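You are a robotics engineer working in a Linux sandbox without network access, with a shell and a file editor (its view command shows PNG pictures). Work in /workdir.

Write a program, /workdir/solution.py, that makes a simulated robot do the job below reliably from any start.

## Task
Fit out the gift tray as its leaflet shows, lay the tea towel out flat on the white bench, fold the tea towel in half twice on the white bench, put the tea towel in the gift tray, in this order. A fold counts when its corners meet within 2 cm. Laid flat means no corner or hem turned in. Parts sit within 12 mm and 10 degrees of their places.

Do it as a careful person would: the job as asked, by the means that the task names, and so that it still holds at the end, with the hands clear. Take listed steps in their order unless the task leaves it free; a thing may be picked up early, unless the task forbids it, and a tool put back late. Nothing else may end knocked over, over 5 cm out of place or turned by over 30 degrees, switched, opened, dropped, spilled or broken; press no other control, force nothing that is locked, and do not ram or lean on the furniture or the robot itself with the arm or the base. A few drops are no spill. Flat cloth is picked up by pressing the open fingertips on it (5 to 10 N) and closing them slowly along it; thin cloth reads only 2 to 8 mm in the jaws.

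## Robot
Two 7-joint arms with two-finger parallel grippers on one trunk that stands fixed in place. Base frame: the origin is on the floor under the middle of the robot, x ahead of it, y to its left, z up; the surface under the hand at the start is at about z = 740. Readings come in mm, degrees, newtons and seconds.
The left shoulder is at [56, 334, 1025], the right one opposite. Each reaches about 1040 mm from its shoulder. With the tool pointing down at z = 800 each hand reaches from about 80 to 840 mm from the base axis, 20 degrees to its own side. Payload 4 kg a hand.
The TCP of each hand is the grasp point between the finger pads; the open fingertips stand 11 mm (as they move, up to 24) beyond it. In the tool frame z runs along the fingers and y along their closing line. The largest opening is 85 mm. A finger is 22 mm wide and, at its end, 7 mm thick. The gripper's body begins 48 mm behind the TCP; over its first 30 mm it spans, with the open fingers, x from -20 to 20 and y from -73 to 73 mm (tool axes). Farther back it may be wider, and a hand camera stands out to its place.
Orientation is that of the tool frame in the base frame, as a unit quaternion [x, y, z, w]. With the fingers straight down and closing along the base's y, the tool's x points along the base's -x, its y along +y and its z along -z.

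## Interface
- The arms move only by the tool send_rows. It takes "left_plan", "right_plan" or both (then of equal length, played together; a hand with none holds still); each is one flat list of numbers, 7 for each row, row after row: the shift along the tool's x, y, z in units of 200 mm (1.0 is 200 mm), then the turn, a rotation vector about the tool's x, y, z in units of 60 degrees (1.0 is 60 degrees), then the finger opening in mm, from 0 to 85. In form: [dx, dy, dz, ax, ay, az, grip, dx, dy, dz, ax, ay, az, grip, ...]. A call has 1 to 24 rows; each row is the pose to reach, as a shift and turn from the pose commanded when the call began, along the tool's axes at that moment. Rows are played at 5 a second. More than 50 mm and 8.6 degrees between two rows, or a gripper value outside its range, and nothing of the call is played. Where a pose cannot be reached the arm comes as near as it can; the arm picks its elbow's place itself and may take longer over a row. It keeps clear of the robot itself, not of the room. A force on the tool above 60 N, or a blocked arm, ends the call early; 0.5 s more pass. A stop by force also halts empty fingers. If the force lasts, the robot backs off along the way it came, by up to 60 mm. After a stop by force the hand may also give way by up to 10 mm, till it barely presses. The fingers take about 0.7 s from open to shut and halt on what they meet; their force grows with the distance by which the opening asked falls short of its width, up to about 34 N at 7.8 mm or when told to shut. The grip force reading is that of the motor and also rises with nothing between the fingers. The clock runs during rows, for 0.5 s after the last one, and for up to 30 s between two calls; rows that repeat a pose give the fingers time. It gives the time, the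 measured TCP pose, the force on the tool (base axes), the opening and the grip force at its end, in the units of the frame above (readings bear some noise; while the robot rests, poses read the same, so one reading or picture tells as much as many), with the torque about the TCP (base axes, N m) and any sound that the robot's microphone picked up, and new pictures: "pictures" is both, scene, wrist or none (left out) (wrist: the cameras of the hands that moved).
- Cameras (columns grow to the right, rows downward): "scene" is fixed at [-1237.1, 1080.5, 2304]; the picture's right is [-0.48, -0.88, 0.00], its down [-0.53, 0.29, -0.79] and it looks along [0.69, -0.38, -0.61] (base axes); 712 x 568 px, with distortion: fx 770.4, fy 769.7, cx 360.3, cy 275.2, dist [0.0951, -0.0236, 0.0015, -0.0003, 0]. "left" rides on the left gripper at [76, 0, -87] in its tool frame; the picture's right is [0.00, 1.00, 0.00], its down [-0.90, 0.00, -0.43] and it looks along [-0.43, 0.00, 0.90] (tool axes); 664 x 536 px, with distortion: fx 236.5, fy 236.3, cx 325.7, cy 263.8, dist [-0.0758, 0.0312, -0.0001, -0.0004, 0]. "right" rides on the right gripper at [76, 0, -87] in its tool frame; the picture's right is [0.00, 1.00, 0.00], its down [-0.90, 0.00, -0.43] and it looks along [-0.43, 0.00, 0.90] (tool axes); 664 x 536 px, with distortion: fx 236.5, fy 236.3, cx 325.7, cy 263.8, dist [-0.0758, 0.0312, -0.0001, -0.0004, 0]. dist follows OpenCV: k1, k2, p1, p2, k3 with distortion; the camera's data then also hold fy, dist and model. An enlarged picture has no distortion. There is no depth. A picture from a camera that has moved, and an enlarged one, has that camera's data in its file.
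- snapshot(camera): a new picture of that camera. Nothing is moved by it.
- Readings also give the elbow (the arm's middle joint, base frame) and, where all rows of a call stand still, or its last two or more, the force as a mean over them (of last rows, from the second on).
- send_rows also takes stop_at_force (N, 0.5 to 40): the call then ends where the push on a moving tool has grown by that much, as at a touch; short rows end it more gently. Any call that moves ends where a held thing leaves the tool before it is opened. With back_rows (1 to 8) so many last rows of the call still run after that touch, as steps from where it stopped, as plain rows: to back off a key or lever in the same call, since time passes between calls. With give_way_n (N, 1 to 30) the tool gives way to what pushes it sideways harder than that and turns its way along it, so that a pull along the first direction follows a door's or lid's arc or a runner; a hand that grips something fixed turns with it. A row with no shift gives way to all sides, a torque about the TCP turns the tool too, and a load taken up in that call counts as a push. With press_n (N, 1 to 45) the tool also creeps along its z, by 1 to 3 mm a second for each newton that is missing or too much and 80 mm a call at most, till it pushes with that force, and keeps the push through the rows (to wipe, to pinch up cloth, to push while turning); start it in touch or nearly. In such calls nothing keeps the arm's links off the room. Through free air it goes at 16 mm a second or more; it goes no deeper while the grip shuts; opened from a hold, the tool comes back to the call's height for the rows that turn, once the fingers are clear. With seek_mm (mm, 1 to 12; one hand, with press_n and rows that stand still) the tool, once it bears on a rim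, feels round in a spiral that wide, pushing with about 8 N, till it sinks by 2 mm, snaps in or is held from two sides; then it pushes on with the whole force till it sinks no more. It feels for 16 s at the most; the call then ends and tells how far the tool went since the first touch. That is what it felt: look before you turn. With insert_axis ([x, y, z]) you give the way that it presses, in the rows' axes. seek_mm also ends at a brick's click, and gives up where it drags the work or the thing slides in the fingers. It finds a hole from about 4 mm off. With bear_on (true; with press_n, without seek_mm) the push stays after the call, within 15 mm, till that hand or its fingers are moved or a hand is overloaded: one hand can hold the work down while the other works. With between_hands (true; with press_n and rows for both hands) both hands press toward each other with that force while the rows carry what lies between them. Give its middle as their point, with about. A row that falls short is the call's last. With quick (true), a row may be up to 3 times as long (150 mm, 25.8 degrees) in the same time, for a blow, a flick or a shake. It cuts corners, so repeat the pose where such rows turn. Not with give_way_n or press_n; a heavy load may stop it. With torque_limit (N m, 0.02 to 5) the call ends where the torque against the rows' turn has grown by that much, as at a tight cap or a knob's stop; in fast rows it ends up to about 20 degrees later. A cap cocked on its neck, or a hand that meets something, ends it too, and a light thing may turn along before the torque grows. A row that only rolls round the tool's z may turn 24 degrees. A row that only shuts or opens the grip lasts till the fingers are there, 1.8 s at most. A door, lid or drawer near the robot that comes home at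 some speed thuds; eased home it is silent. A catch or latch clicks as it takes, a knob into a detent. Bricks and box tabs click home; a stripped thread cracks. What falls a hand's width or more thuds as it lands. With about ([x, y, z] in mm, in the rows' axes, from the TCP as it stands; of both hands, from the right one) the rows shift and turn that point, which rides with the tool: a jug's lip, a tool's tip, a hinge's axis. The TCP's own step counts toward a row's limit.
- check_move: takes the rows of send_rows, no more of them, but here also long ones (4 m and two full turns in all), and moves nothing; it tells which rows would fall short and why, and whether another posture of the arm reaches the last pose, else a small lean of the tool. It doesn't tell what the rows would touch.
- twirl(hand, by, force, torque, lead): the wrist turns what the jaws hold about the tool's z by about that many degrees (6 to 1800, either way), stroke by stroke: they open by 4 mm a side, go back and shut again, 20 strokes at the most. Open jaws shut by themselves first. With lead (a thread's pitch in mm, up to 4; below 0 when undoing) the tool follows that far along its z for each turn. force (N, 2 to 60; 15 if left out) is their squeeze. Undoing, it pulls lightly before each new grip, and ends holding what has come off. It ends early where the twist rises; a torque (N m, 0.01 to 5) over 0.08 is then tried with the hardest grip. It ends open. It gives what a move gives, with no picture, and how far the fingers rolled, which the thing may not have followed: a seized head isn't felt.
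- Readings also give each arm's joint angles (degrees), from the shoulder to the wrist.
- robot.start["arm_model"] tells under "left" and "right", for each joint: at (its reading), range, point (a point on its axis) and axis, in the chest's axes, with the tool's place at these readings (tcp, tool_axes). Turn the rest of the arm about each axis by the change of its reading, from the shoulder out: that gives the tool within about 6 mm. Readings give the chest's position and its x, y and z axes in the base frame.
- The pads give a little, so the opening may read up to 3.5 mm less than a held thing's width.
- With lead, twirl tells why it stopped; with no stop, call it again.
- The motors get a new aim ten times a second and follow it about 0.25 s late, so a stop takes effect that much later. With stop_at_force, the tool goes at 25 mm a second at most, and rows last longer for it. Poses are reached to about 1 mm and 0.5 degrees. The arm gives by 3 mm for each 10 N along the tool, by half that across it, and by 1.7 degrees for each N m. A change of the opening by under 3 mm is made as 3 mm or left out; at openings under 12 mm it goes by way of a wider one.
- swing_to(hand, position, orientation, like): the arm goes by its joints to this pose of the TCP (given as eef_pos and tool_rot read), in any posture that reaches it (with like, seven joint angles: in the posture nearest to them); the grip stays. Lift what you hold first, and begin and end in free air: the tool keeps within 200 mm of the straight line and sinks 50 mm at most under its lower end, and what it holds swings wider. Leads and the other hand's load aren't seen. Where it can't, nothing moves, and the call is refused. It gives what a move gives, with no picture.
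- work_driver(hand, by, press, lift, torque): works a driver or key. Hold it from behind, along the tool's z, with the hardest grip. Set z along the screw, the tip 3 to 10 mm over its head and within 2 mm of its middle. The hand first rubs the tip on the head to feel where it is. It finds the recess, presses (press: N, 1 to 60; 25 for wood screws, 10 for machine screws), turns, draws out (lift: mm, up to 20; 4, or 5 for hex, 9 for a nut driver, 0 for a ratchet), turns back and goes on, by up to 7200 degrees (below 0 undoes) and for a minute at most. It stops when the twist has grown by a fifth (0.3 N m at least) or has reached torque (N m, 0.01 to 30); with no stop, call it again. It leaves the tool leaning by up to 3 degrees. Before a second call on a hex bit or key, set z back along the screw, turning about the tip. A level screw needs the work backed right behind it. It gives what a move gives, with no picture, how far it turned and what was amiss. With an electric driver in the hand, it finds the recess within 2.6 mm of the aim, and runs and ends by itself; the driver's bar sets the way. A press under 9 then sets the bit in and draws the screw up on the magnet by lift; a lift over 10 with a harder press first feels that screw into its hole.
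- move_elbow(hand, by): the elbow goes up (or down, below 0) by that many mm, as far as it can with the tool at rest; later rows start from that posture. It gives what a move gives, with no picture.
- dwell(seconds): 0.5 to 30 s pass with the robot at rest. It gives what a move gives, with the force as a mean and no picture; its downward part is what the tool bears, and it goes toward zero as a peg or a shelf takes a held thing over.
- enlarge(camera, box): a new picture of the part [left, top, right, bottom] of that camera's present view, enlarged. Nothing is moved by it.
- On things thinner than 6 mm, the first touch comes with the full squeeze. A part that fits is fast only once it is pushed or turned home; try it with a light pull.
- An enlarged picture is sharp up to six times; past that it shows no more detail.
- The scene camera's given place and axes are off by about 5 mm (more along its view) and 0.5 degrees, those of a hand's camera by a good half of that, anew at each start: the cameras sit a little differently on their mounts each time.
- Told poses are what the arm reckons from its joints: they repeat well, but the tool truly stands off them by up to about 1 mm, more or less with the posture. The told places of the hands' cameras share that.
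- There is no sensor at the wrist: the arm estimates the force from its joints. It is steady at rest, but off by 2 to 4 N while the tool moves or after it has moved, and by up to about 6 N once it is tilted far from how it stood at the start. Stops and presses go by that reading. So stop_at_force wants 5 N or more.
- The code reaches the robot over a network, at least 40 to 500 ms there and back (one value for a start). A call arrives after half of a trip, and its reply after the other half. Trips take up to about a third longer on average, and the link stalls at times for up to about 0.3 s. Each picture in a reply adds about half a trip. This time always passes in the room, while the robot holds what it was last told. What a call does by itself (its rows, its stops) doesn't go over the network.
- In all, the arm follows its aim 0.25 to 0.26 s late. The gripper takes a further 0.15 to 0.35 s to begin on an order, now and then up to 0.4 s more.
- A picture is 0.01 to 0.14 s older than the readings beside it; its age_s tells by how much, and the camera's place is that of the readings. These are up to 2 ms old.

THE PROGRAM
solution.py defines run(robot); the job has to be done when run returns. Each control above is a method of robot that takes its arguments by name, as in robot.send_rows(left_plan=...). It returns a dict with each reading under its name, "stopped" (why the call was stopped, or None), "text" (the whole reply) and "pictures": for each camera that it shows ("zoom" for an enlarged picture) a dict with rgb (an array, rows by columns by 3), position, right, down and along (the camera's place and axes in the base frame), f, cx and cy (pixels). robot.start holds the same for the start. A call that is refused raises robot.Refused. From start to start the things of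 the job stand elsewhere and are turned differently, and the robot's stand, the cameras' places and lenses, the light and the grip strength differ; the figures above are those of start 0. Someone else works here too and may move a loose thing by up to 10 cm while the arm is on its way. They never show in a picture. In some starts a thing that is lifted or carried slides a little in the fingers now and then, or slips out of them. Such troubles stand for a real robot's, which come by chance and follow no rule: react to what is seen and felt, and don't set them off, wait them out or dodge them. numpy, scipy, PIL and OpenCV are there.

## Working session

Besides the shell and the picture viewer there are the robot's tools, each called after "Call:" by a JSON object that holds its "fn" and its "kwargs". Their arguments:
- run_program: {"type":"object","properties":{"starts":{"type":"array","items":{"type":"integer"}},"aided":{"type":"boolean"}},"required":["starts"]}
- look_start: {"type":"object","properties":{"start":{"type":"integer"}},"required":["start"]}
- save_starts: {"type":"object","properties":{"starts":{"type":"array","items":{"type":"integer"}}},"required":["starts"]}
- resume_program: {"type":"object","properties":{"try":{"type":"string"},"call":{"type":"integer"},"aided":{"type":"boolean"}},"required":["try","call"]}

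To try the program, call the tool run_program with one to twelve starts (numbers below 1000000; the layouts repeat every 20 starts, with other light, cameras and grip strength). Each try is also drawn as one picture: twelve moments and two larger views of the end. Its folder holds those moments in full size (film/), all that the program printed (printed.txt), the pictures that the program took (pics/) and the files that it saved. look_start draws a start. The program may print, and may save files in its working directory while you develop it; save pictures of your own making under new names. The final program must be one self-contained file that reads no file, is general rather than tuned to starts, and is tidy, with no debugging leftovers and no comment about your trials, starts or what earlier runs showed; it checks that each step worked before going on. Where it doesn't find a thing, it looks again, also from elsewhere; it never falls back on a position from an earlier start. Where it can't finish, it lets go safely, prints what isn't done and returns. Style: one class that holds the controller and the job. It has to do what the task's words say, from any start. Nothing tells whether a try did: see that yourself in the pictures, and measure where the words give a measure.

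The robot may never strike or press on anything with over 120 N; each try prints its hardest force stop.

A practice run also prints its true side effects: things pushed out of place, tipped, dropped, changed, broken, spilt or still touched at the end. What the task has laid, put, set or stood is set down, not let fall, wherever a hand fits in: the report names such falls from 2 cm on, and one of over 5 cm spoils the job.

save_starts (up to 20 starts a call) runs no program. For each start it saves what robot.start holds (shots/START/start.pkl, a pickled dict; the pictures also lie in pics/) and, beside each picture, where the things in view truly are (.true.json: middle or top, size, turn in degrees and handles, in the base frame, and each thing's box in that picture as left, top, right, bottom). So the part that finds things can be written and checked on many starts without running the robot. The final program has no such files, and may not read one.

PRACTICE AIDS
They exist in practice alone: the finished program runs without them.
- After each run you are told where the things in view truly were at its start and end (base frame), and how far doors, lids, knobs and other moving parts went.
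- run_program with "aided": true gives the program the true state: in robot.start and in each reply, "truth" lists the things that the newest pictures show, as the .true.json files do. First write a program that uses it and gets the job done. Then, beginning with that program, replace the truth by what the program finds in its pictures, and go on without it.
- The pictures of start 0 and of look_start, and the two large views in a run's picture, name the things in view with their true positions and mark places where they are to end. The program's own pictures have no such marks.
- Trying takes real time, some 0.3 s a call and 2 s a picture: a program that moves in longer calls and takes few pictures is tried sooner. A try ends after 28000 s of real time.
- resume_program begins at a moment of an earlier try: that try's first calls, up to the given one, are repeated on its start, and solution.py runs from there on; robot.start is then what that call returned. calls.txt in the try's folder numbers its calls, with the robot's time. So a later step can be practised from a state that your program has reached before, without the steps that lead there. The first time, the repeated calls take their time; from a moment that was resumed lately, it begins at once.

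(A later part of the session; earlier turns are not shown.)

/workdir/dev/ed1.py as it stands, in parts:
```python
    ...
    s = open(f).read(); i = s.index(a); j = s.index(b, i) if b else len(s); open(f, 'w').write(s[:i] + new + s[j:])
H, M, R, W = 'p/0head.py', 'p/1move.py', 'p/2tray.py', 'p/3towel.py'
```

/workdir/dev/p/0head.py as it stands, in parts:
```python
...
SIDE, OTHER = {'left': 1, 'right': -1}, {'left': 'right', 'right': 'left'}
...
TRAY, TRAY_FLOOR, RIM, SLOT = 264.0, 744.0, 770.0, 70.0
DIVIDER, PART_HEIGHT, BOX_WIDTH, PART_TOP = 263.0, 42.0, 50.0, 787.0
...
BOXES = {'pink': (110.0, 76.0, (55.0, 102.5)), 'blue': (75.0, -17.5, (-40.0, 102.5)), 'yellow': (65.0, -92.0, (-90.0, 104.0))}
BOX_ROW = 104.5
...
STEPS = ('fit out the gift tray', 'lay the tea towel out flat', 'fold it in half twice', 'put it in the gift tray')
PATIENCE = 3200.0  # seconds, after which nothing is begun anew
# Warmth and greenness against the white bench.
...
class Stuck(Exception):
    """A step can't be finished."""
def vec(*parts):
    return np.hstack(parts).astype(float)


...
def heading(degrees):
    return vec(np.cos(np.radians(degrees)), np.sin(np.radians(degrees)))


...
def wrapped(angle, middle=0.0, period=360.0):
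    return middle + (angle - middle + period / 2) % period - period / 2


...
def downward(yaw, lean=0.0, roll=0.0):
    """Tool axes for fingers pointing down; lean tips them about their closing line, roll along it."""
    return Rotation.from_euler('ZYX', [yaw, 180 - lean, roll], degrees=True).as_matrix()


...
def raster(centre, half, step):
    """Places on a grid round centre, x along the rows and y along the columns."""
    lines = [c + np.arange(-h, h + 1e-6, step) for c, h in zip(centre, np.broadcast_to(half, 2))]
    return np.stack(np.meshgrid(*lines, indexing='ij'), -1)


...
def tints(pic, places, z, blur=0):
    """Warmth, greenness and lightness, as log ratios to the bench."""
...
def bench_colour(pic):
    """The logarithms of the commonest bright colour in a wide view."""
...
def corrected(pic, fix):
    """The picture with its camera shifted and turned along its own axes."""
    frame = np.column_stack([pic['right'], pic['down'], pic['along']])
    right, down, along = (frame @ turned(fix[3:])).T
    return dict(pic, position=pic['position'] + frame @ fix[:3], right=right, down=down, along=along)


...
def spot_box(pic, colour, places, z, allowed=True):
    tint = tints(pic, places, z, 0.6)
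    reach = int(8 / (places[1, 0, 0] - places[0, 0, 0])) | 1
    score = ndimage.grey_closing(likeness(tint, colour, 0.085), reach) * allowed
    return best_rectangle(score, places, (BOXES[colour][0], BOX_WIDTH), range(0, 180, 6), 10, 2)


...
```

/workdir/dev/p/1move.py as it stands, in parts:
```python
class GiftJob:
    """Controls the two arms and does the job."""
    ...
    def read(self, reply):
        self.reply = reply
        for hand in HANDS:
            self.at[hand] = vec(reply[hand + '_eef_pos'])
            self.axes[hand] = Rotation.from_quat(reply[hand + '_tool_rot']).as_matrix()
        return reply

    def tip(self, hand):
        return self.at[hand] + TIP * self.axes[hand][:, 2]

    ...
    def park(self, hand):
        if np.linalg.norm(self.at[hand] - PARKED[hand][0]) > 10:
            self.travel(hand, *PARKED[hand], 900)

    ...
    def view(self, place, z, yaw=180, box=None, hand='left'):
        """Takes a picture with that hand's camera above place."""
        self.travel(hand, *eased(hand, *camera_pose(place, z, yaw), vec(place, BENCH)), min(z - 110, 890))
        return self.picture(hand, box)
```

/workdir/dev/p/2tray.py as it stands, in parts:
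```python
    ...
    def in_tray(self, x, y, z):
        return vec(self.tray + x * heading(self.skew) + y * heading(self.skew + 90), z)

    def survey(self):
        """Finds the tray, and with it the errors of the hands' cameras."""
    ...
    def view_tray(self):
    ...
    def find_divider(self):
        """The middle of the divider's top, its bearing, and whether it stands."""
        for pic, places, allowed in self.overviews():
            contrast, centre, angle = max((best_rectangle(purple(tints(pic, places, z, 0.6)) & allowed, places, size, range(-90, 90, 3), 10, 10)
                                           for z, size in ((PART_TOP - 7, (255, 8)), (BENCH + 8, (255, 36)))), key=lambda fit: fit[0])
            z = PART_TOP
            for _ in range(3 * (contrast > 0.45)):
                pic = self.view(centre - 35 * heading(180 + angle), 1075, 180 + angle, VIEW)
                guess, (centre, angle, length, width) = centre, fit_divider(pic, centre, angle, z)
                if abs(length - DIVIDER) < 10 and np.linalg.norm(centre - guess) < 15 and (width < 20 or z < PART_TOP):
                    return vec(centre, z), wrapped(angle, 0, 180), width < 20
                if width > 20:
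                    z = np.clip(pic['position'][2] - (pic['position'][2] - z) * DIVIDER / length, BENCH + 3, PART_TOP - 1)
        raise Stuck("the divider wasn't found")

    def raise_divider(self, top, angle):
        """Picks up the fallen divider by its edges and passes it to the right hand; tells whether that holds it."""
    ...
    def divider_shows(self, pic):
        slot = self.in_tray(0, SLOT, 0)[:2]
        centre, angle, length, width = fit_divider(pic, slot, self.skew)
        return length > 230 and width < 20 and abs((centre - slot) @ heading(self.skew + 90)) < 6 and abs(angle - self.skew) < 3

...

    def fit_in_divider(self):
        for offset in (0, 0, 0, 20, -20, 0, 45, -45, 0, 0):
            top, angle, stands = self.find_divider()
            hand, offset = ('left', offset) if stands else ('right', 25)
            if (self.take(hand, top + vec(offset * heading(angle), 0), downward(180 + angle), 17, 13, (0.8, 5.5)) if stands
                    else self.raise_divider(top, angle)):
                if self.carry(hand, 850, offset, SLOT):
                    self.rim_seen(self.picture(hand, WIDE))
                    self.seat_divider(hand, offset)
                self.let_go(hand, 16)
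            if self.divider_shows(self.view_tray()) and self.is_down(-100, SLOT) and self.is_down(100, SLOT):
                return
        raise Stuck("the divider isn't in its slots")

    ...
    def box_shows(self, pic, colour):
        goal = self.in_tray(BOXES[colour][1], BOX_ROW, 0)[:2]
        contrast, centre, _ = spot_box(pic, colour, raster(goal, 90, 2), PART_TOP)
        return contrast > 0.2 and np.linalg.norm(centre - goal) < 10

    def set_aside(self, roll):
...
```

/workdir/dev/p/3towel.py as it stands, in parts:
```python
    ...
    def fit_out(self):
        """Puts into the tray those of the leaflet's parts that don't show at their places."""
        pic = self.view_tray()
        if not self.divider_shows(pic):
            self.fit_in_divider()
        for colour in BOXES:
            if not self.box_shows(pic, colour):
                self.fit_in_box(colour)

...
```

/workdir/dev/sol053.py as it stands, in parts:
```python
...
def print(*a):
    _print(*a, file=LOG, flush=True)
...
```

View /tmp/a.png

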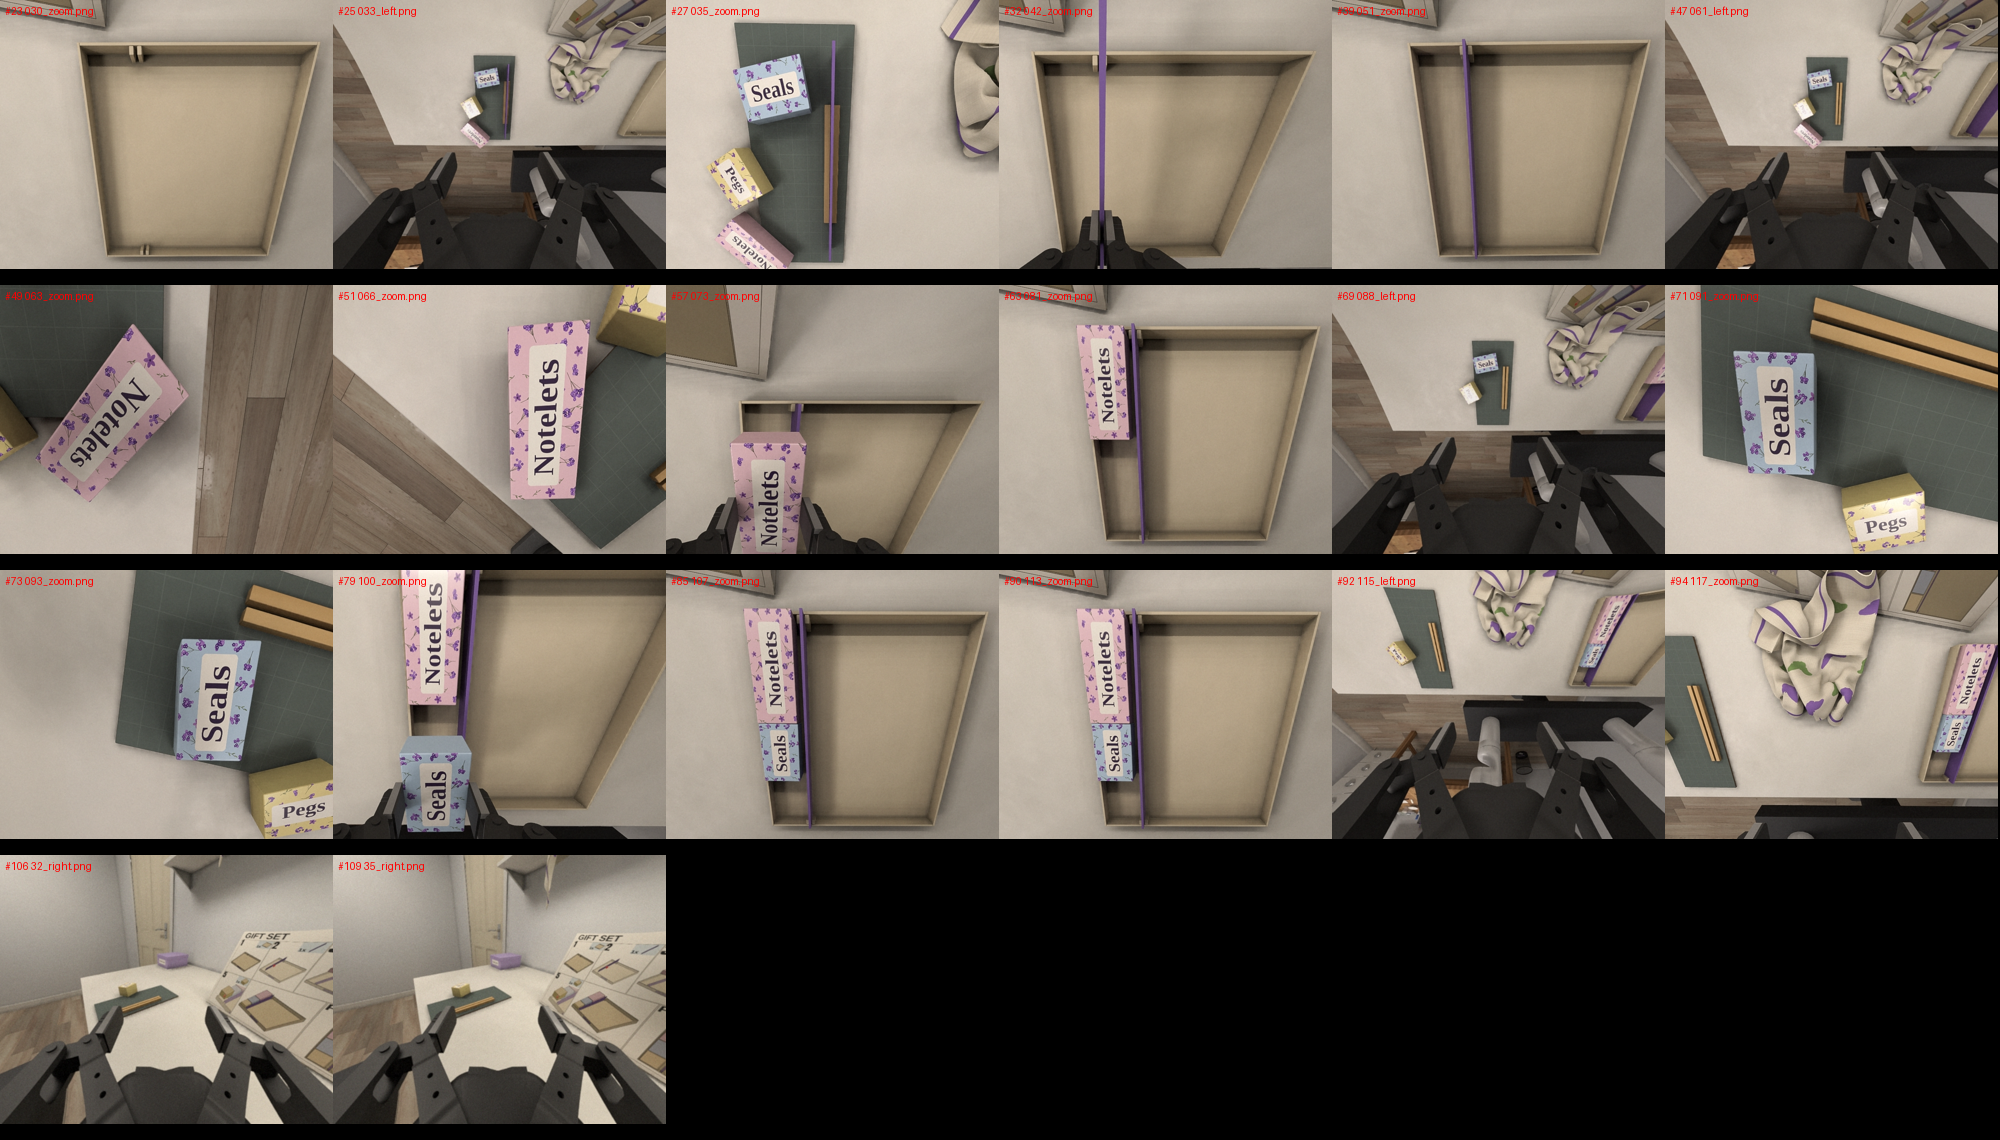

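View /tmp/b.png

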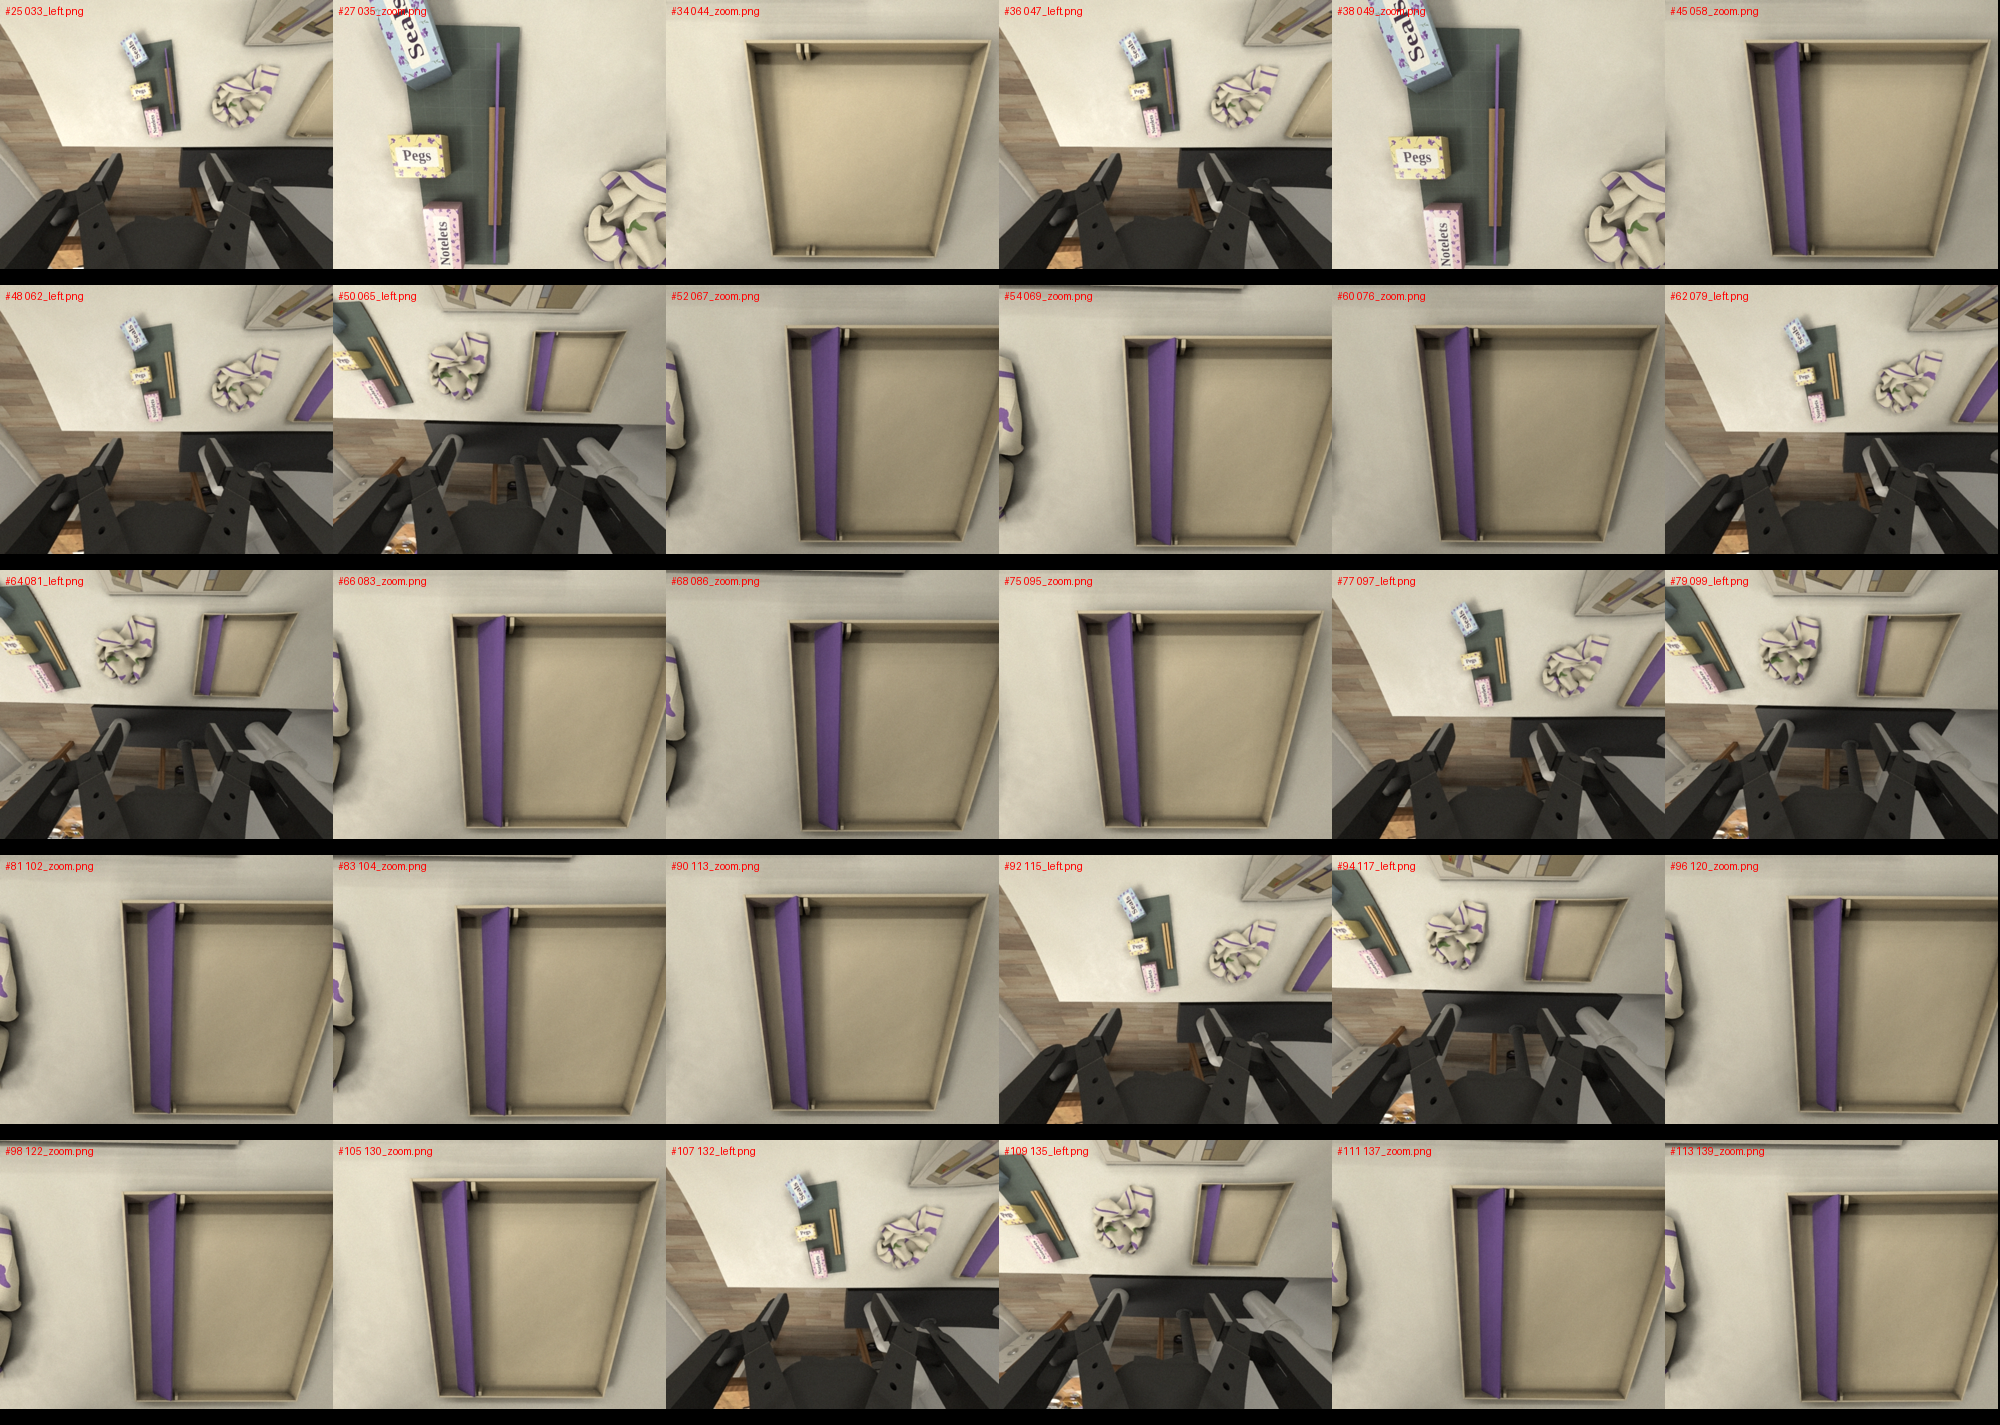

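```bash
cd /workdir/dev; cat > e1.py <<'EOF'
def rep(f, a, b):
    s = open(f).read(); assert s.count(a) == 1, (f, a, s.count(a)); open(f, 'w').write(s.replace(a, b))
R, W = 'p/2tray.py', 'p/3towel.py'
rep(R, "its bearing, and whether it stands.", "its bearing, and how wide it looks from above.")
rep(R, "wrapped(angle, 0, 180), width < 20\n", "wrapped(angle, 0, 180), width\n")
rep(R, """    def fit_in_divider(self):
""", """    def take_divider(self, offset):
        \"\"\"Grips the divider whether it stands, leans on the slots' cheeks or lies: the hand, its offset, and whether it holds.\"\"\"
        top, angle, width = self.find_divider()
        beside = (top - self.in_tray(0, SLOT, 0))[:2] @ heading(self.skew + 90)
        if width < 20:
            return 'left', offset, self.take('left', top + vec(offset * heading(angle), 0), downward(180 + angle), 17, 13, (0.8, 5.5))
        if width > 37 or abs(beside) > 30 or abs(angle - self.skew) > 5:
            return 'right', 25, self.raise_divider(top, angle)
        hand = 'right' if beside > 0 else 'left'
        axes = downward(180 + angle, 0, -SIDE[hand] * np.degrees(np.arcsin((width - 2) / PART_HEIGHT)))
        foot = vec(top[:2] + 25 * heading(angle) + PART_HEIGHT / 2 * axes[:2, 2], TRAY_FLOOR + 1)
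        self.park(OTHER[hand])
        return hand, 25, self.take(hand, foot - PART_HEIGHT * axes[:, 2], axes, 16, 20, (0.8, 5.5))

    def fit_in_divider(self):
""")
rep(R, """            top, angle, stands = self.find_divider()
            hand, offset = ('left', offset) if stands else ('right', 25)
            if (self.take(hand, top + vec(offset * heading(angle), 0), downward(180 + angle), 17, 13, (0.8, 5.5)) if stands
                    else self.raise_divider(top, angle)):
""", """            hand, offset, held = self.take_divider(offset)
            if held:
""")
rep(R, """        goal = self.in_tray(BOXES[colour][1], BOX_ROW, 0)[:2]
        contrast, centre, _ = spot_box(pic, colour, raster(goal, 90, 2), PART_TOP)
        return contrast > 0.2 and np.linalg.norm(centre - goal) < 10
""", """        \"\"\"Whether the box's colour and its lettering show at its place.\"\"\"
        goal = self.in_tray(BOXES[colour][1], BOX_ROW, 0)[:2]
        contrast, centre, _ = spot_box(pic, colour, raster(goal, 90, 2), PART_TOP)
        lightness = tints(pic, raster(centre, (18, 8), 0.7), PART_TOP)[..., 2]
        lettered = np.nanstd(lightness - ndimage.gaussian_filter(lightness, 4)) > 0.08
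        return lettered and contrast > 0.2 and np.linalg.norm(centre - goal) < 10
""")
rep(W, """        \"\"\"Puts into the tray those of the leaflet's parts that don't show at their places.\"\"\"
        pic = self.view_tray()
        if not self.divider_shows(pic):
            self.fit_in_divider()
        for colour in BOXES:
            if not self.box_shows(pic, colour):
""", """        \"\"\"Puts the leaflet's parts into the tray; once that is done, only those that no longer show at their places.\"\"\"
        pic = self.view_tray()
        if not (self.done and self.divider_shows(pic)):
            self.fit_in_divider()
        for colour in BOXES:
            if not (self.done and self.box_shows(pic, colour)):
""")
EOF
python3 e1.py; cat p/*.py > /tmp/prod.py
cat > /tmp/dbg.py <<'EOF'

def run(robot):
    job = GiftJob(robot)
    job.tray = vec(380, -132); job.view(job.tray, 1200); job.view_tray()
    take, n = job.take_divider, [0]
    def td(o):
        n[0] += 1
        if n[0] > 3: raise Stuck('enough')
        r = take(o); print(r, job.width(r[0]), job.tip(r[0]).round(), job.axes[r[0]][:, 2].round(2), job.reply['t']); return r
    job.take_divider = td
    try: job.fit_in_divider(); print('seated')
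    except Stuck as e: print(e)
EOF
cat p/0head.py p/1move.py p/2tray.py p/3towel.py /tmp/dbg.py > ../solution.py
cat > /tmp/lab.py <<'EOF'
import json,glob,re
from PIL import Image
exec(open('/tmp/prod.py').read())
def load(f):
    d=json.load(open(f[:-3]+'json')); p={k:(np.array(v) if isinstance(v,list) else v) for k,v in d.items()}; p['rgb']=np.array(Image.open(f).convert('RGB')); return p
T={212:(431,-130),213:(432,-136),214:(380,-128),215:(478,14),217:(430,-130),219:(379,-32),220:(431,-82),221:(381,-132),200:(430,-80),205:None}
for s,t in T.items():
    if not t: continue
    d=f"/workdir/runs/{'065' if s>211 else '062'}_start{s}/pics/"
    fs=sorted(glob.glob(d+'*_zoom.png'),key=lambda f:int(re.findall(r'(\d+)_zoom',f)[0]))
    w=bench_colour(corrected(load(sorted(glob.glob(d+'00[1-9]_left.png'))[0]),np.zeros(6)))
    out=[]
    for f in (fs[7],fs[-1]):
        pic=dict(corrected(load(f),np.zeros(6)),white=w)
        for c in BOXES:
            g=vec(t)+(BOXES[c][1],BOX_ROW); con,ce,_=spot_box(pic,c,raster(g,90,2),PART_TOP)
            ce=ce if np.linalg.norm(ce-g)<10 else g
            l=tints(pic,raster(ce,(18,8),0.7),PART_TOP)[...,2]; out.append('%.2f'%np.nanstd(l-ndimage.gaussian_filter(l,4)))
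        out.append('|')
    print(s,*out)
EOF
timeout 40 python3 /tmp/lab.py
```

```text
212 nan nan nan | 0.48 0.48 0.03 |
213 nan nan nan | 0.52 0.59 0.58 |
214 nan nan nan | 0.51 0.56 0.50 |
215 nan nan nan | 0.35 0.32 0.20 |
217 nan nan nan | 0.40 0.39 0.26 |
219 nan nan nan | 0.44 0.43 0.35 |
220 nan nan nan | 0.48 0.40 0.45 |
221 nan nan nan | 0.51 0.54 0.48 |
200 nan nan nan | 0.38 0.37 0.24 |
numpy/lib/_nanfunctions_impl.py:2015: RuntimeWarning: Degrees of freedom <= 0 for slice.
  var = nanvar(a, axis=axis, dtype=dtype, out=out, ddof=ddof,
```

Call:
{"fn": "resume_program", "kwargs": {"try": "065_start218", "call": 45}}

```text
start 218: the program ran to its end; ended at 174 s after 36 calls; force stops 0; side effects: none; picture: runs/066_start218/film.png
truly, at the start (base frame, mm): purple card divider middle [420.0, 527.0, 767.0], turned -82.0 degrees; pink notelet box middle [310.0, 588.0, 767.0], turned -82.0 degrees; blue seal box middle [545.0, 638.0, 767.0], turned -62.0 degrees; yellow peg box middle [426.0, 628.0, 767.0], turned -170.0 degrees; tea towel middle [391.0, 265.0, 758.0], its own corners [[370.0, 344.0, 741.0], [276.0, 230.0, 741.0], [494.0, 195.0, 741.0], [436.0, 368.0, 741.0]], 27% lying open; white bench top [580.0, 180.0, 740.0], turned -90.0 degrees; gift tray top [380.0, -162.0, 744.0], turned -90.0 degrees; gift tray middle [380.0, -130.0, 755.0], turned -90.0 degrees; gift set leaflet middle [662.0, 79.0, 873.0], turned -91.0 degrees; gift parts board middle [414.0, 571.0, 748.0], turned -82.0 degrees
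truly, at the end (base frame, mm): purple card divider middle [377.0, -60.0, 765.0], turned -90.0 degrees; pink notelet box middle [310.0, 588.0, 767.0], turned -82.0 degrees; blue seal box middle [545.0, 638.0, 767.0], turned -62.0 degrees; yellow peg box middle [426.0, 628.0, 767.0], turned -170.0 degrees; tea towel middle [391.0, 265.0, 758.0], its own corners [[370.0, 344.0, 741.0], [276.0, 230.0, 741.0], [494.0, 195.0, 741.0], [436.0, 368.0, 741.0]], 27% lying open; white bench top [580.0, 180.0, 740.0], turned -90.0 degrees; gift tray top [378.0, -163.0, 744.0], turned -90.0 degrees; gift tray middle [378.0, -131.0, 755.0], turned -90.0 degrees; gift set leaflet middle [662.0, 79.0, 873.0], turned -91.0 degrees
('right', 25, True) 3.2 [405. -44. 763.] [ 0.    0.75 -0.66] 134.4
seated
```

```bash
cd /workdir/dev; cat p/*.py > ../solution.py
```

```text
(no output)
```

```bash
cd /workdir/dev; sed -i 's/PATIENCE = 3200.0/PATIENCE = 8000.0/' p/0head.py; cat > /tmp/dbg.py <<'EOF'

def run(robot):
    job = GiftJob(robot)
    read = job.read
    def limited(reply):
        if reply['t'] > 420: raise Stuck('too long')
        return read(reply)
    job.read = limited
    try:
        job.survey(); job.fit_out(); print('fitted', job.reply['t'])
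        job.done = 3; job.fit_out(); print('checked again', job.reply['t'])
    except Stuck as e: print(e)
EOF
cat p/0head.py p/1move.py p/2tray.py p/3towel.py /tmp/dbg.py > ../solution.py
```

```text
(no output)
```

Call:
{"fn": "resume_program", "kwargs": {"try": "065_start212", "call": 1}}

```text
start 212: the program ran to its end; ended at 210 s after 110 calls; force stops 0; side effects: none; picture: runs/067_start212/film.png
truly, at the start (base frame, mm): purple card divider middle [423.0, 514.0, 767.0], turned -91.0 degrees; pink notelet box middle [304.0, 635.0, 767.0], turned -45.0 degrees; blue seal box middle [513.0, 581.0, 767.0], turned -169.0 degrees; yellow peg box middle [414.0, 640.0, 766.0], turned 117.0 degrees; tea towel middle [542.0, 261.0, 760.0], its own corners [[508.0, 332.0, 741.0], [424.0, 210.0, 741.0], [653.0, 229.0, 798.0], [583.0, 386.0, 741.0]], 27% lying open; white bench top [630.0, 180.0, 740.0], turned -90.0 degrees; gift tray top [430.0, -162.0, 744.0], turned -90.0 degrees; gift tray middle [430.0, -130.0, 755.0], turned -90.0 degrees; gift set leaflet middle [712.0, 171.0, 873.0], turned -98.0 degrees; gift parts board middle [424.0, 559.0, 748.0], turned -91.0 degrees
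truly, at the end (base frame, mm): purple card divider middle [429.0, -58.0, 765.0], turned -90.0 degrees; pink notelet box middle [507.0, -23.0, 765.0], turned -90.0 degrees; blue seal box middle [414.0, -23.0, 765.0], turned -90.0 degrees; yellow peg box middle [338.0, -25.0, 765.0], turned 89.0 degrees; tea towel middle [542.0, 261.0, 760.0], its own corners [[508.0, 332.0, 741.0], [424.0, 210.0, 741.0], [653.0, 229.0, 798.0], [583.0, 386.0, 741.0]], 27% lying open; white bench top [630.0, 180.0, 740.0], turned -90.0 degrees; gift tray top [430.0, -161.0, 744.0], turned -90.0 degrees; gift tray middle [430.0, -129.0, 755.0], turned -90.0 degrees; gift set leaflet middle [712.0, 171.0, 873.0], turned -98.0 degrees
fitted 207.8
checked again 209.6
```

```bash
cd /workdir/dev; cat p/*.py > ../solution.py; cp ../solution.py sol_final.py; diff sol_065.py ../solution.py; python3 -c "
g={};exec(open('../solution.py').read(),g);print(g['run'],g['PATIENCE'])"; grep -n "open(\|truth\|print(" ../solution.py; python3 - <<'EOF'
import numpy as np, itertools
C={212:[[543,-89,746],[541,-97,745],[540,-85,758],[541,-83,750]],213:[[513,-95,750],[519,-93,748],[528,-96,747],[526,-108,745]],214:[[488,-91,745],[488,-82,746],[486,-79,752],[478,-84,764]],215:[[591,56,745],[589,41,745],[588,56,753],[588,61,748]],217:[[536,-95,745],[537,-85,746],[537,-84,750],[534,-85,751]],219:[[491,4,745],[485,12,745],[487,15,747],[489,10,750]],220:[[541,-45,755],[539,-39,750],[542,-40,748],[546,-61,745]],221:[[496,-96,745],[496,-89,747],[497,-87,751],[487,-94,762]]}
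for s,c in C.items():
    c=np.array(c,float); print(s,'any pair %.1f'%max(np.linalg.norm(a-b) for a,b in itertools.combinations(c,2)),'fold pairs %.1f'%np.linalg.norm(c-np.roll(c,1,0),axis=1).max(),'in plane %.1f'%np.linalg.norm((c-np.roll(c,1,0))[:,:2],axis=1).max())
EOF
```

```text
41c41
< PATIENCE = 3200.0  # seconds, after which nothing is begun anew
---
> PATIENCE = 8000.0  # seconds, after which nothing is begun anew
759c759
<         """The middle of the divider's top, its bearing, and whether it stands."""
---
>         """The middle of the divider's top, its bearing, and how wide it looks from above."""
768c768
<                     return vec(centre, z), wrapped(angle, 0, 180), width < 20
---
>                     return vec(centre, z), wrapped(angle, 0, 180), width
826a827,840
>     def take_divider(self, offset):
>         """Grips the divider whether it stands, leans on the slots' cheeks or lies: the hand, its offset, and whether it holds."""
>         top, angle, width = self.find_divider()
>         beside = (top - self.in_tray(0, SLOT, 0))[:2] @ heading(self.skew + 90)
>         if width < 20:
>             return 'left', offset, self.take('left', top + vec(offset * heading(angle), 0), downward(180 + angle), 17, 13, (0.8, 5.5))
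>         if width > 37 or abs(beside) > 30 or abs(angle - self.skew) > 5:
>             return 'right', 25, self.raise_divider(top, angle)
>         hand = 'right' if beside > 0 else 'left'
>         axes = downward(180 + angle, 0, -SIDE[hand] * np.degrees(np.arcsin((width - 2) / PART_HEIGHT)))
>         foot = vec(top[:2] + 25 * heading(angle) + PART_HEIGHT / 2 * axes[:2, 2], TRAY_FLOOR + 1)
>         self.park(OTHER[hand])
>         return hand, 25, self.take(hand, foot - PART_HEIGHT * axes[:, 2], axes, 16, 20, (0.8, 5.5))
> 
829,832c843,844
<             top, angle, stands = self.find_divider()
<             hand, offset = ('left', offset) if stands else ('right', 25)
<             if (self.take(hand, top + vec(offset * heading(angle), 0), downward(180 + angle), 17, 13, (0.8, 5.5)) if stands
<                     else self.raise_divider(top, angle)):
---
>             hand, offset, held = self.take_divider(offset)
>             if held:
861a874
>         """Whether the box's colour and its lettering show at its place."""
864c877,879
<         return contrast > 0.2 and np.linalg.norm(centre - goal) < 10
---
>         lightness = tints(pic, raster(centre, (18, 8), 0.7), PART_TOP)[..., 2]
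>         lettered = np.nanstd(lightness - ndimage.gaussian_filter(lightness, 4)) > 0.08
>         return lettered and contrast > 0.2 and np.linalg.norm(centre - goal) < 10
1500c1515
<         """Puts into the tray those of the leaflet's parts that don't show at their places."""
---
>         """Puts the leaflet's parts into the tray; once that is done, only those that no longer show at their places."""
1502c1517
<         if not self.divider_shows(pic):
---
>         if not (self.done and self.divider_shows(pic)):
1505c1520
<             if not self.box_shows(pic, colour):
---
>             if not (self.done and self.box_shows(pic, colour)):
<function run at 0x7f6fd2a491c0> 8000.0
1138:        print(f"At {self.reply['t']:.0f} s, {trouble}; trying again.")
1571:        print(f"Stopped: {trouble}. Not done: {', '.join(STEPS[job.done:])}.")
212 any pair 17.7 fold pairs 17.7 in plane 12.0
213 any pair 19.1 fold pairs 19.1 in plane 18.4
214 any pair 22.6 fold pairs 22.6 in plane 12.2
215 any pair 20.2 fold pairs 17.0 in plane 15.1
217 any pair 12.1 fold pairs 11.8 in plane 10.2
219 any pair 11.9 fold pairs 10.0 in plane 10.0
220 any pair 23.6 fold pairs 21.6 in plane 21.4
221 any pair 19.3 fold pairs 19.3 in plane 12.2
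```

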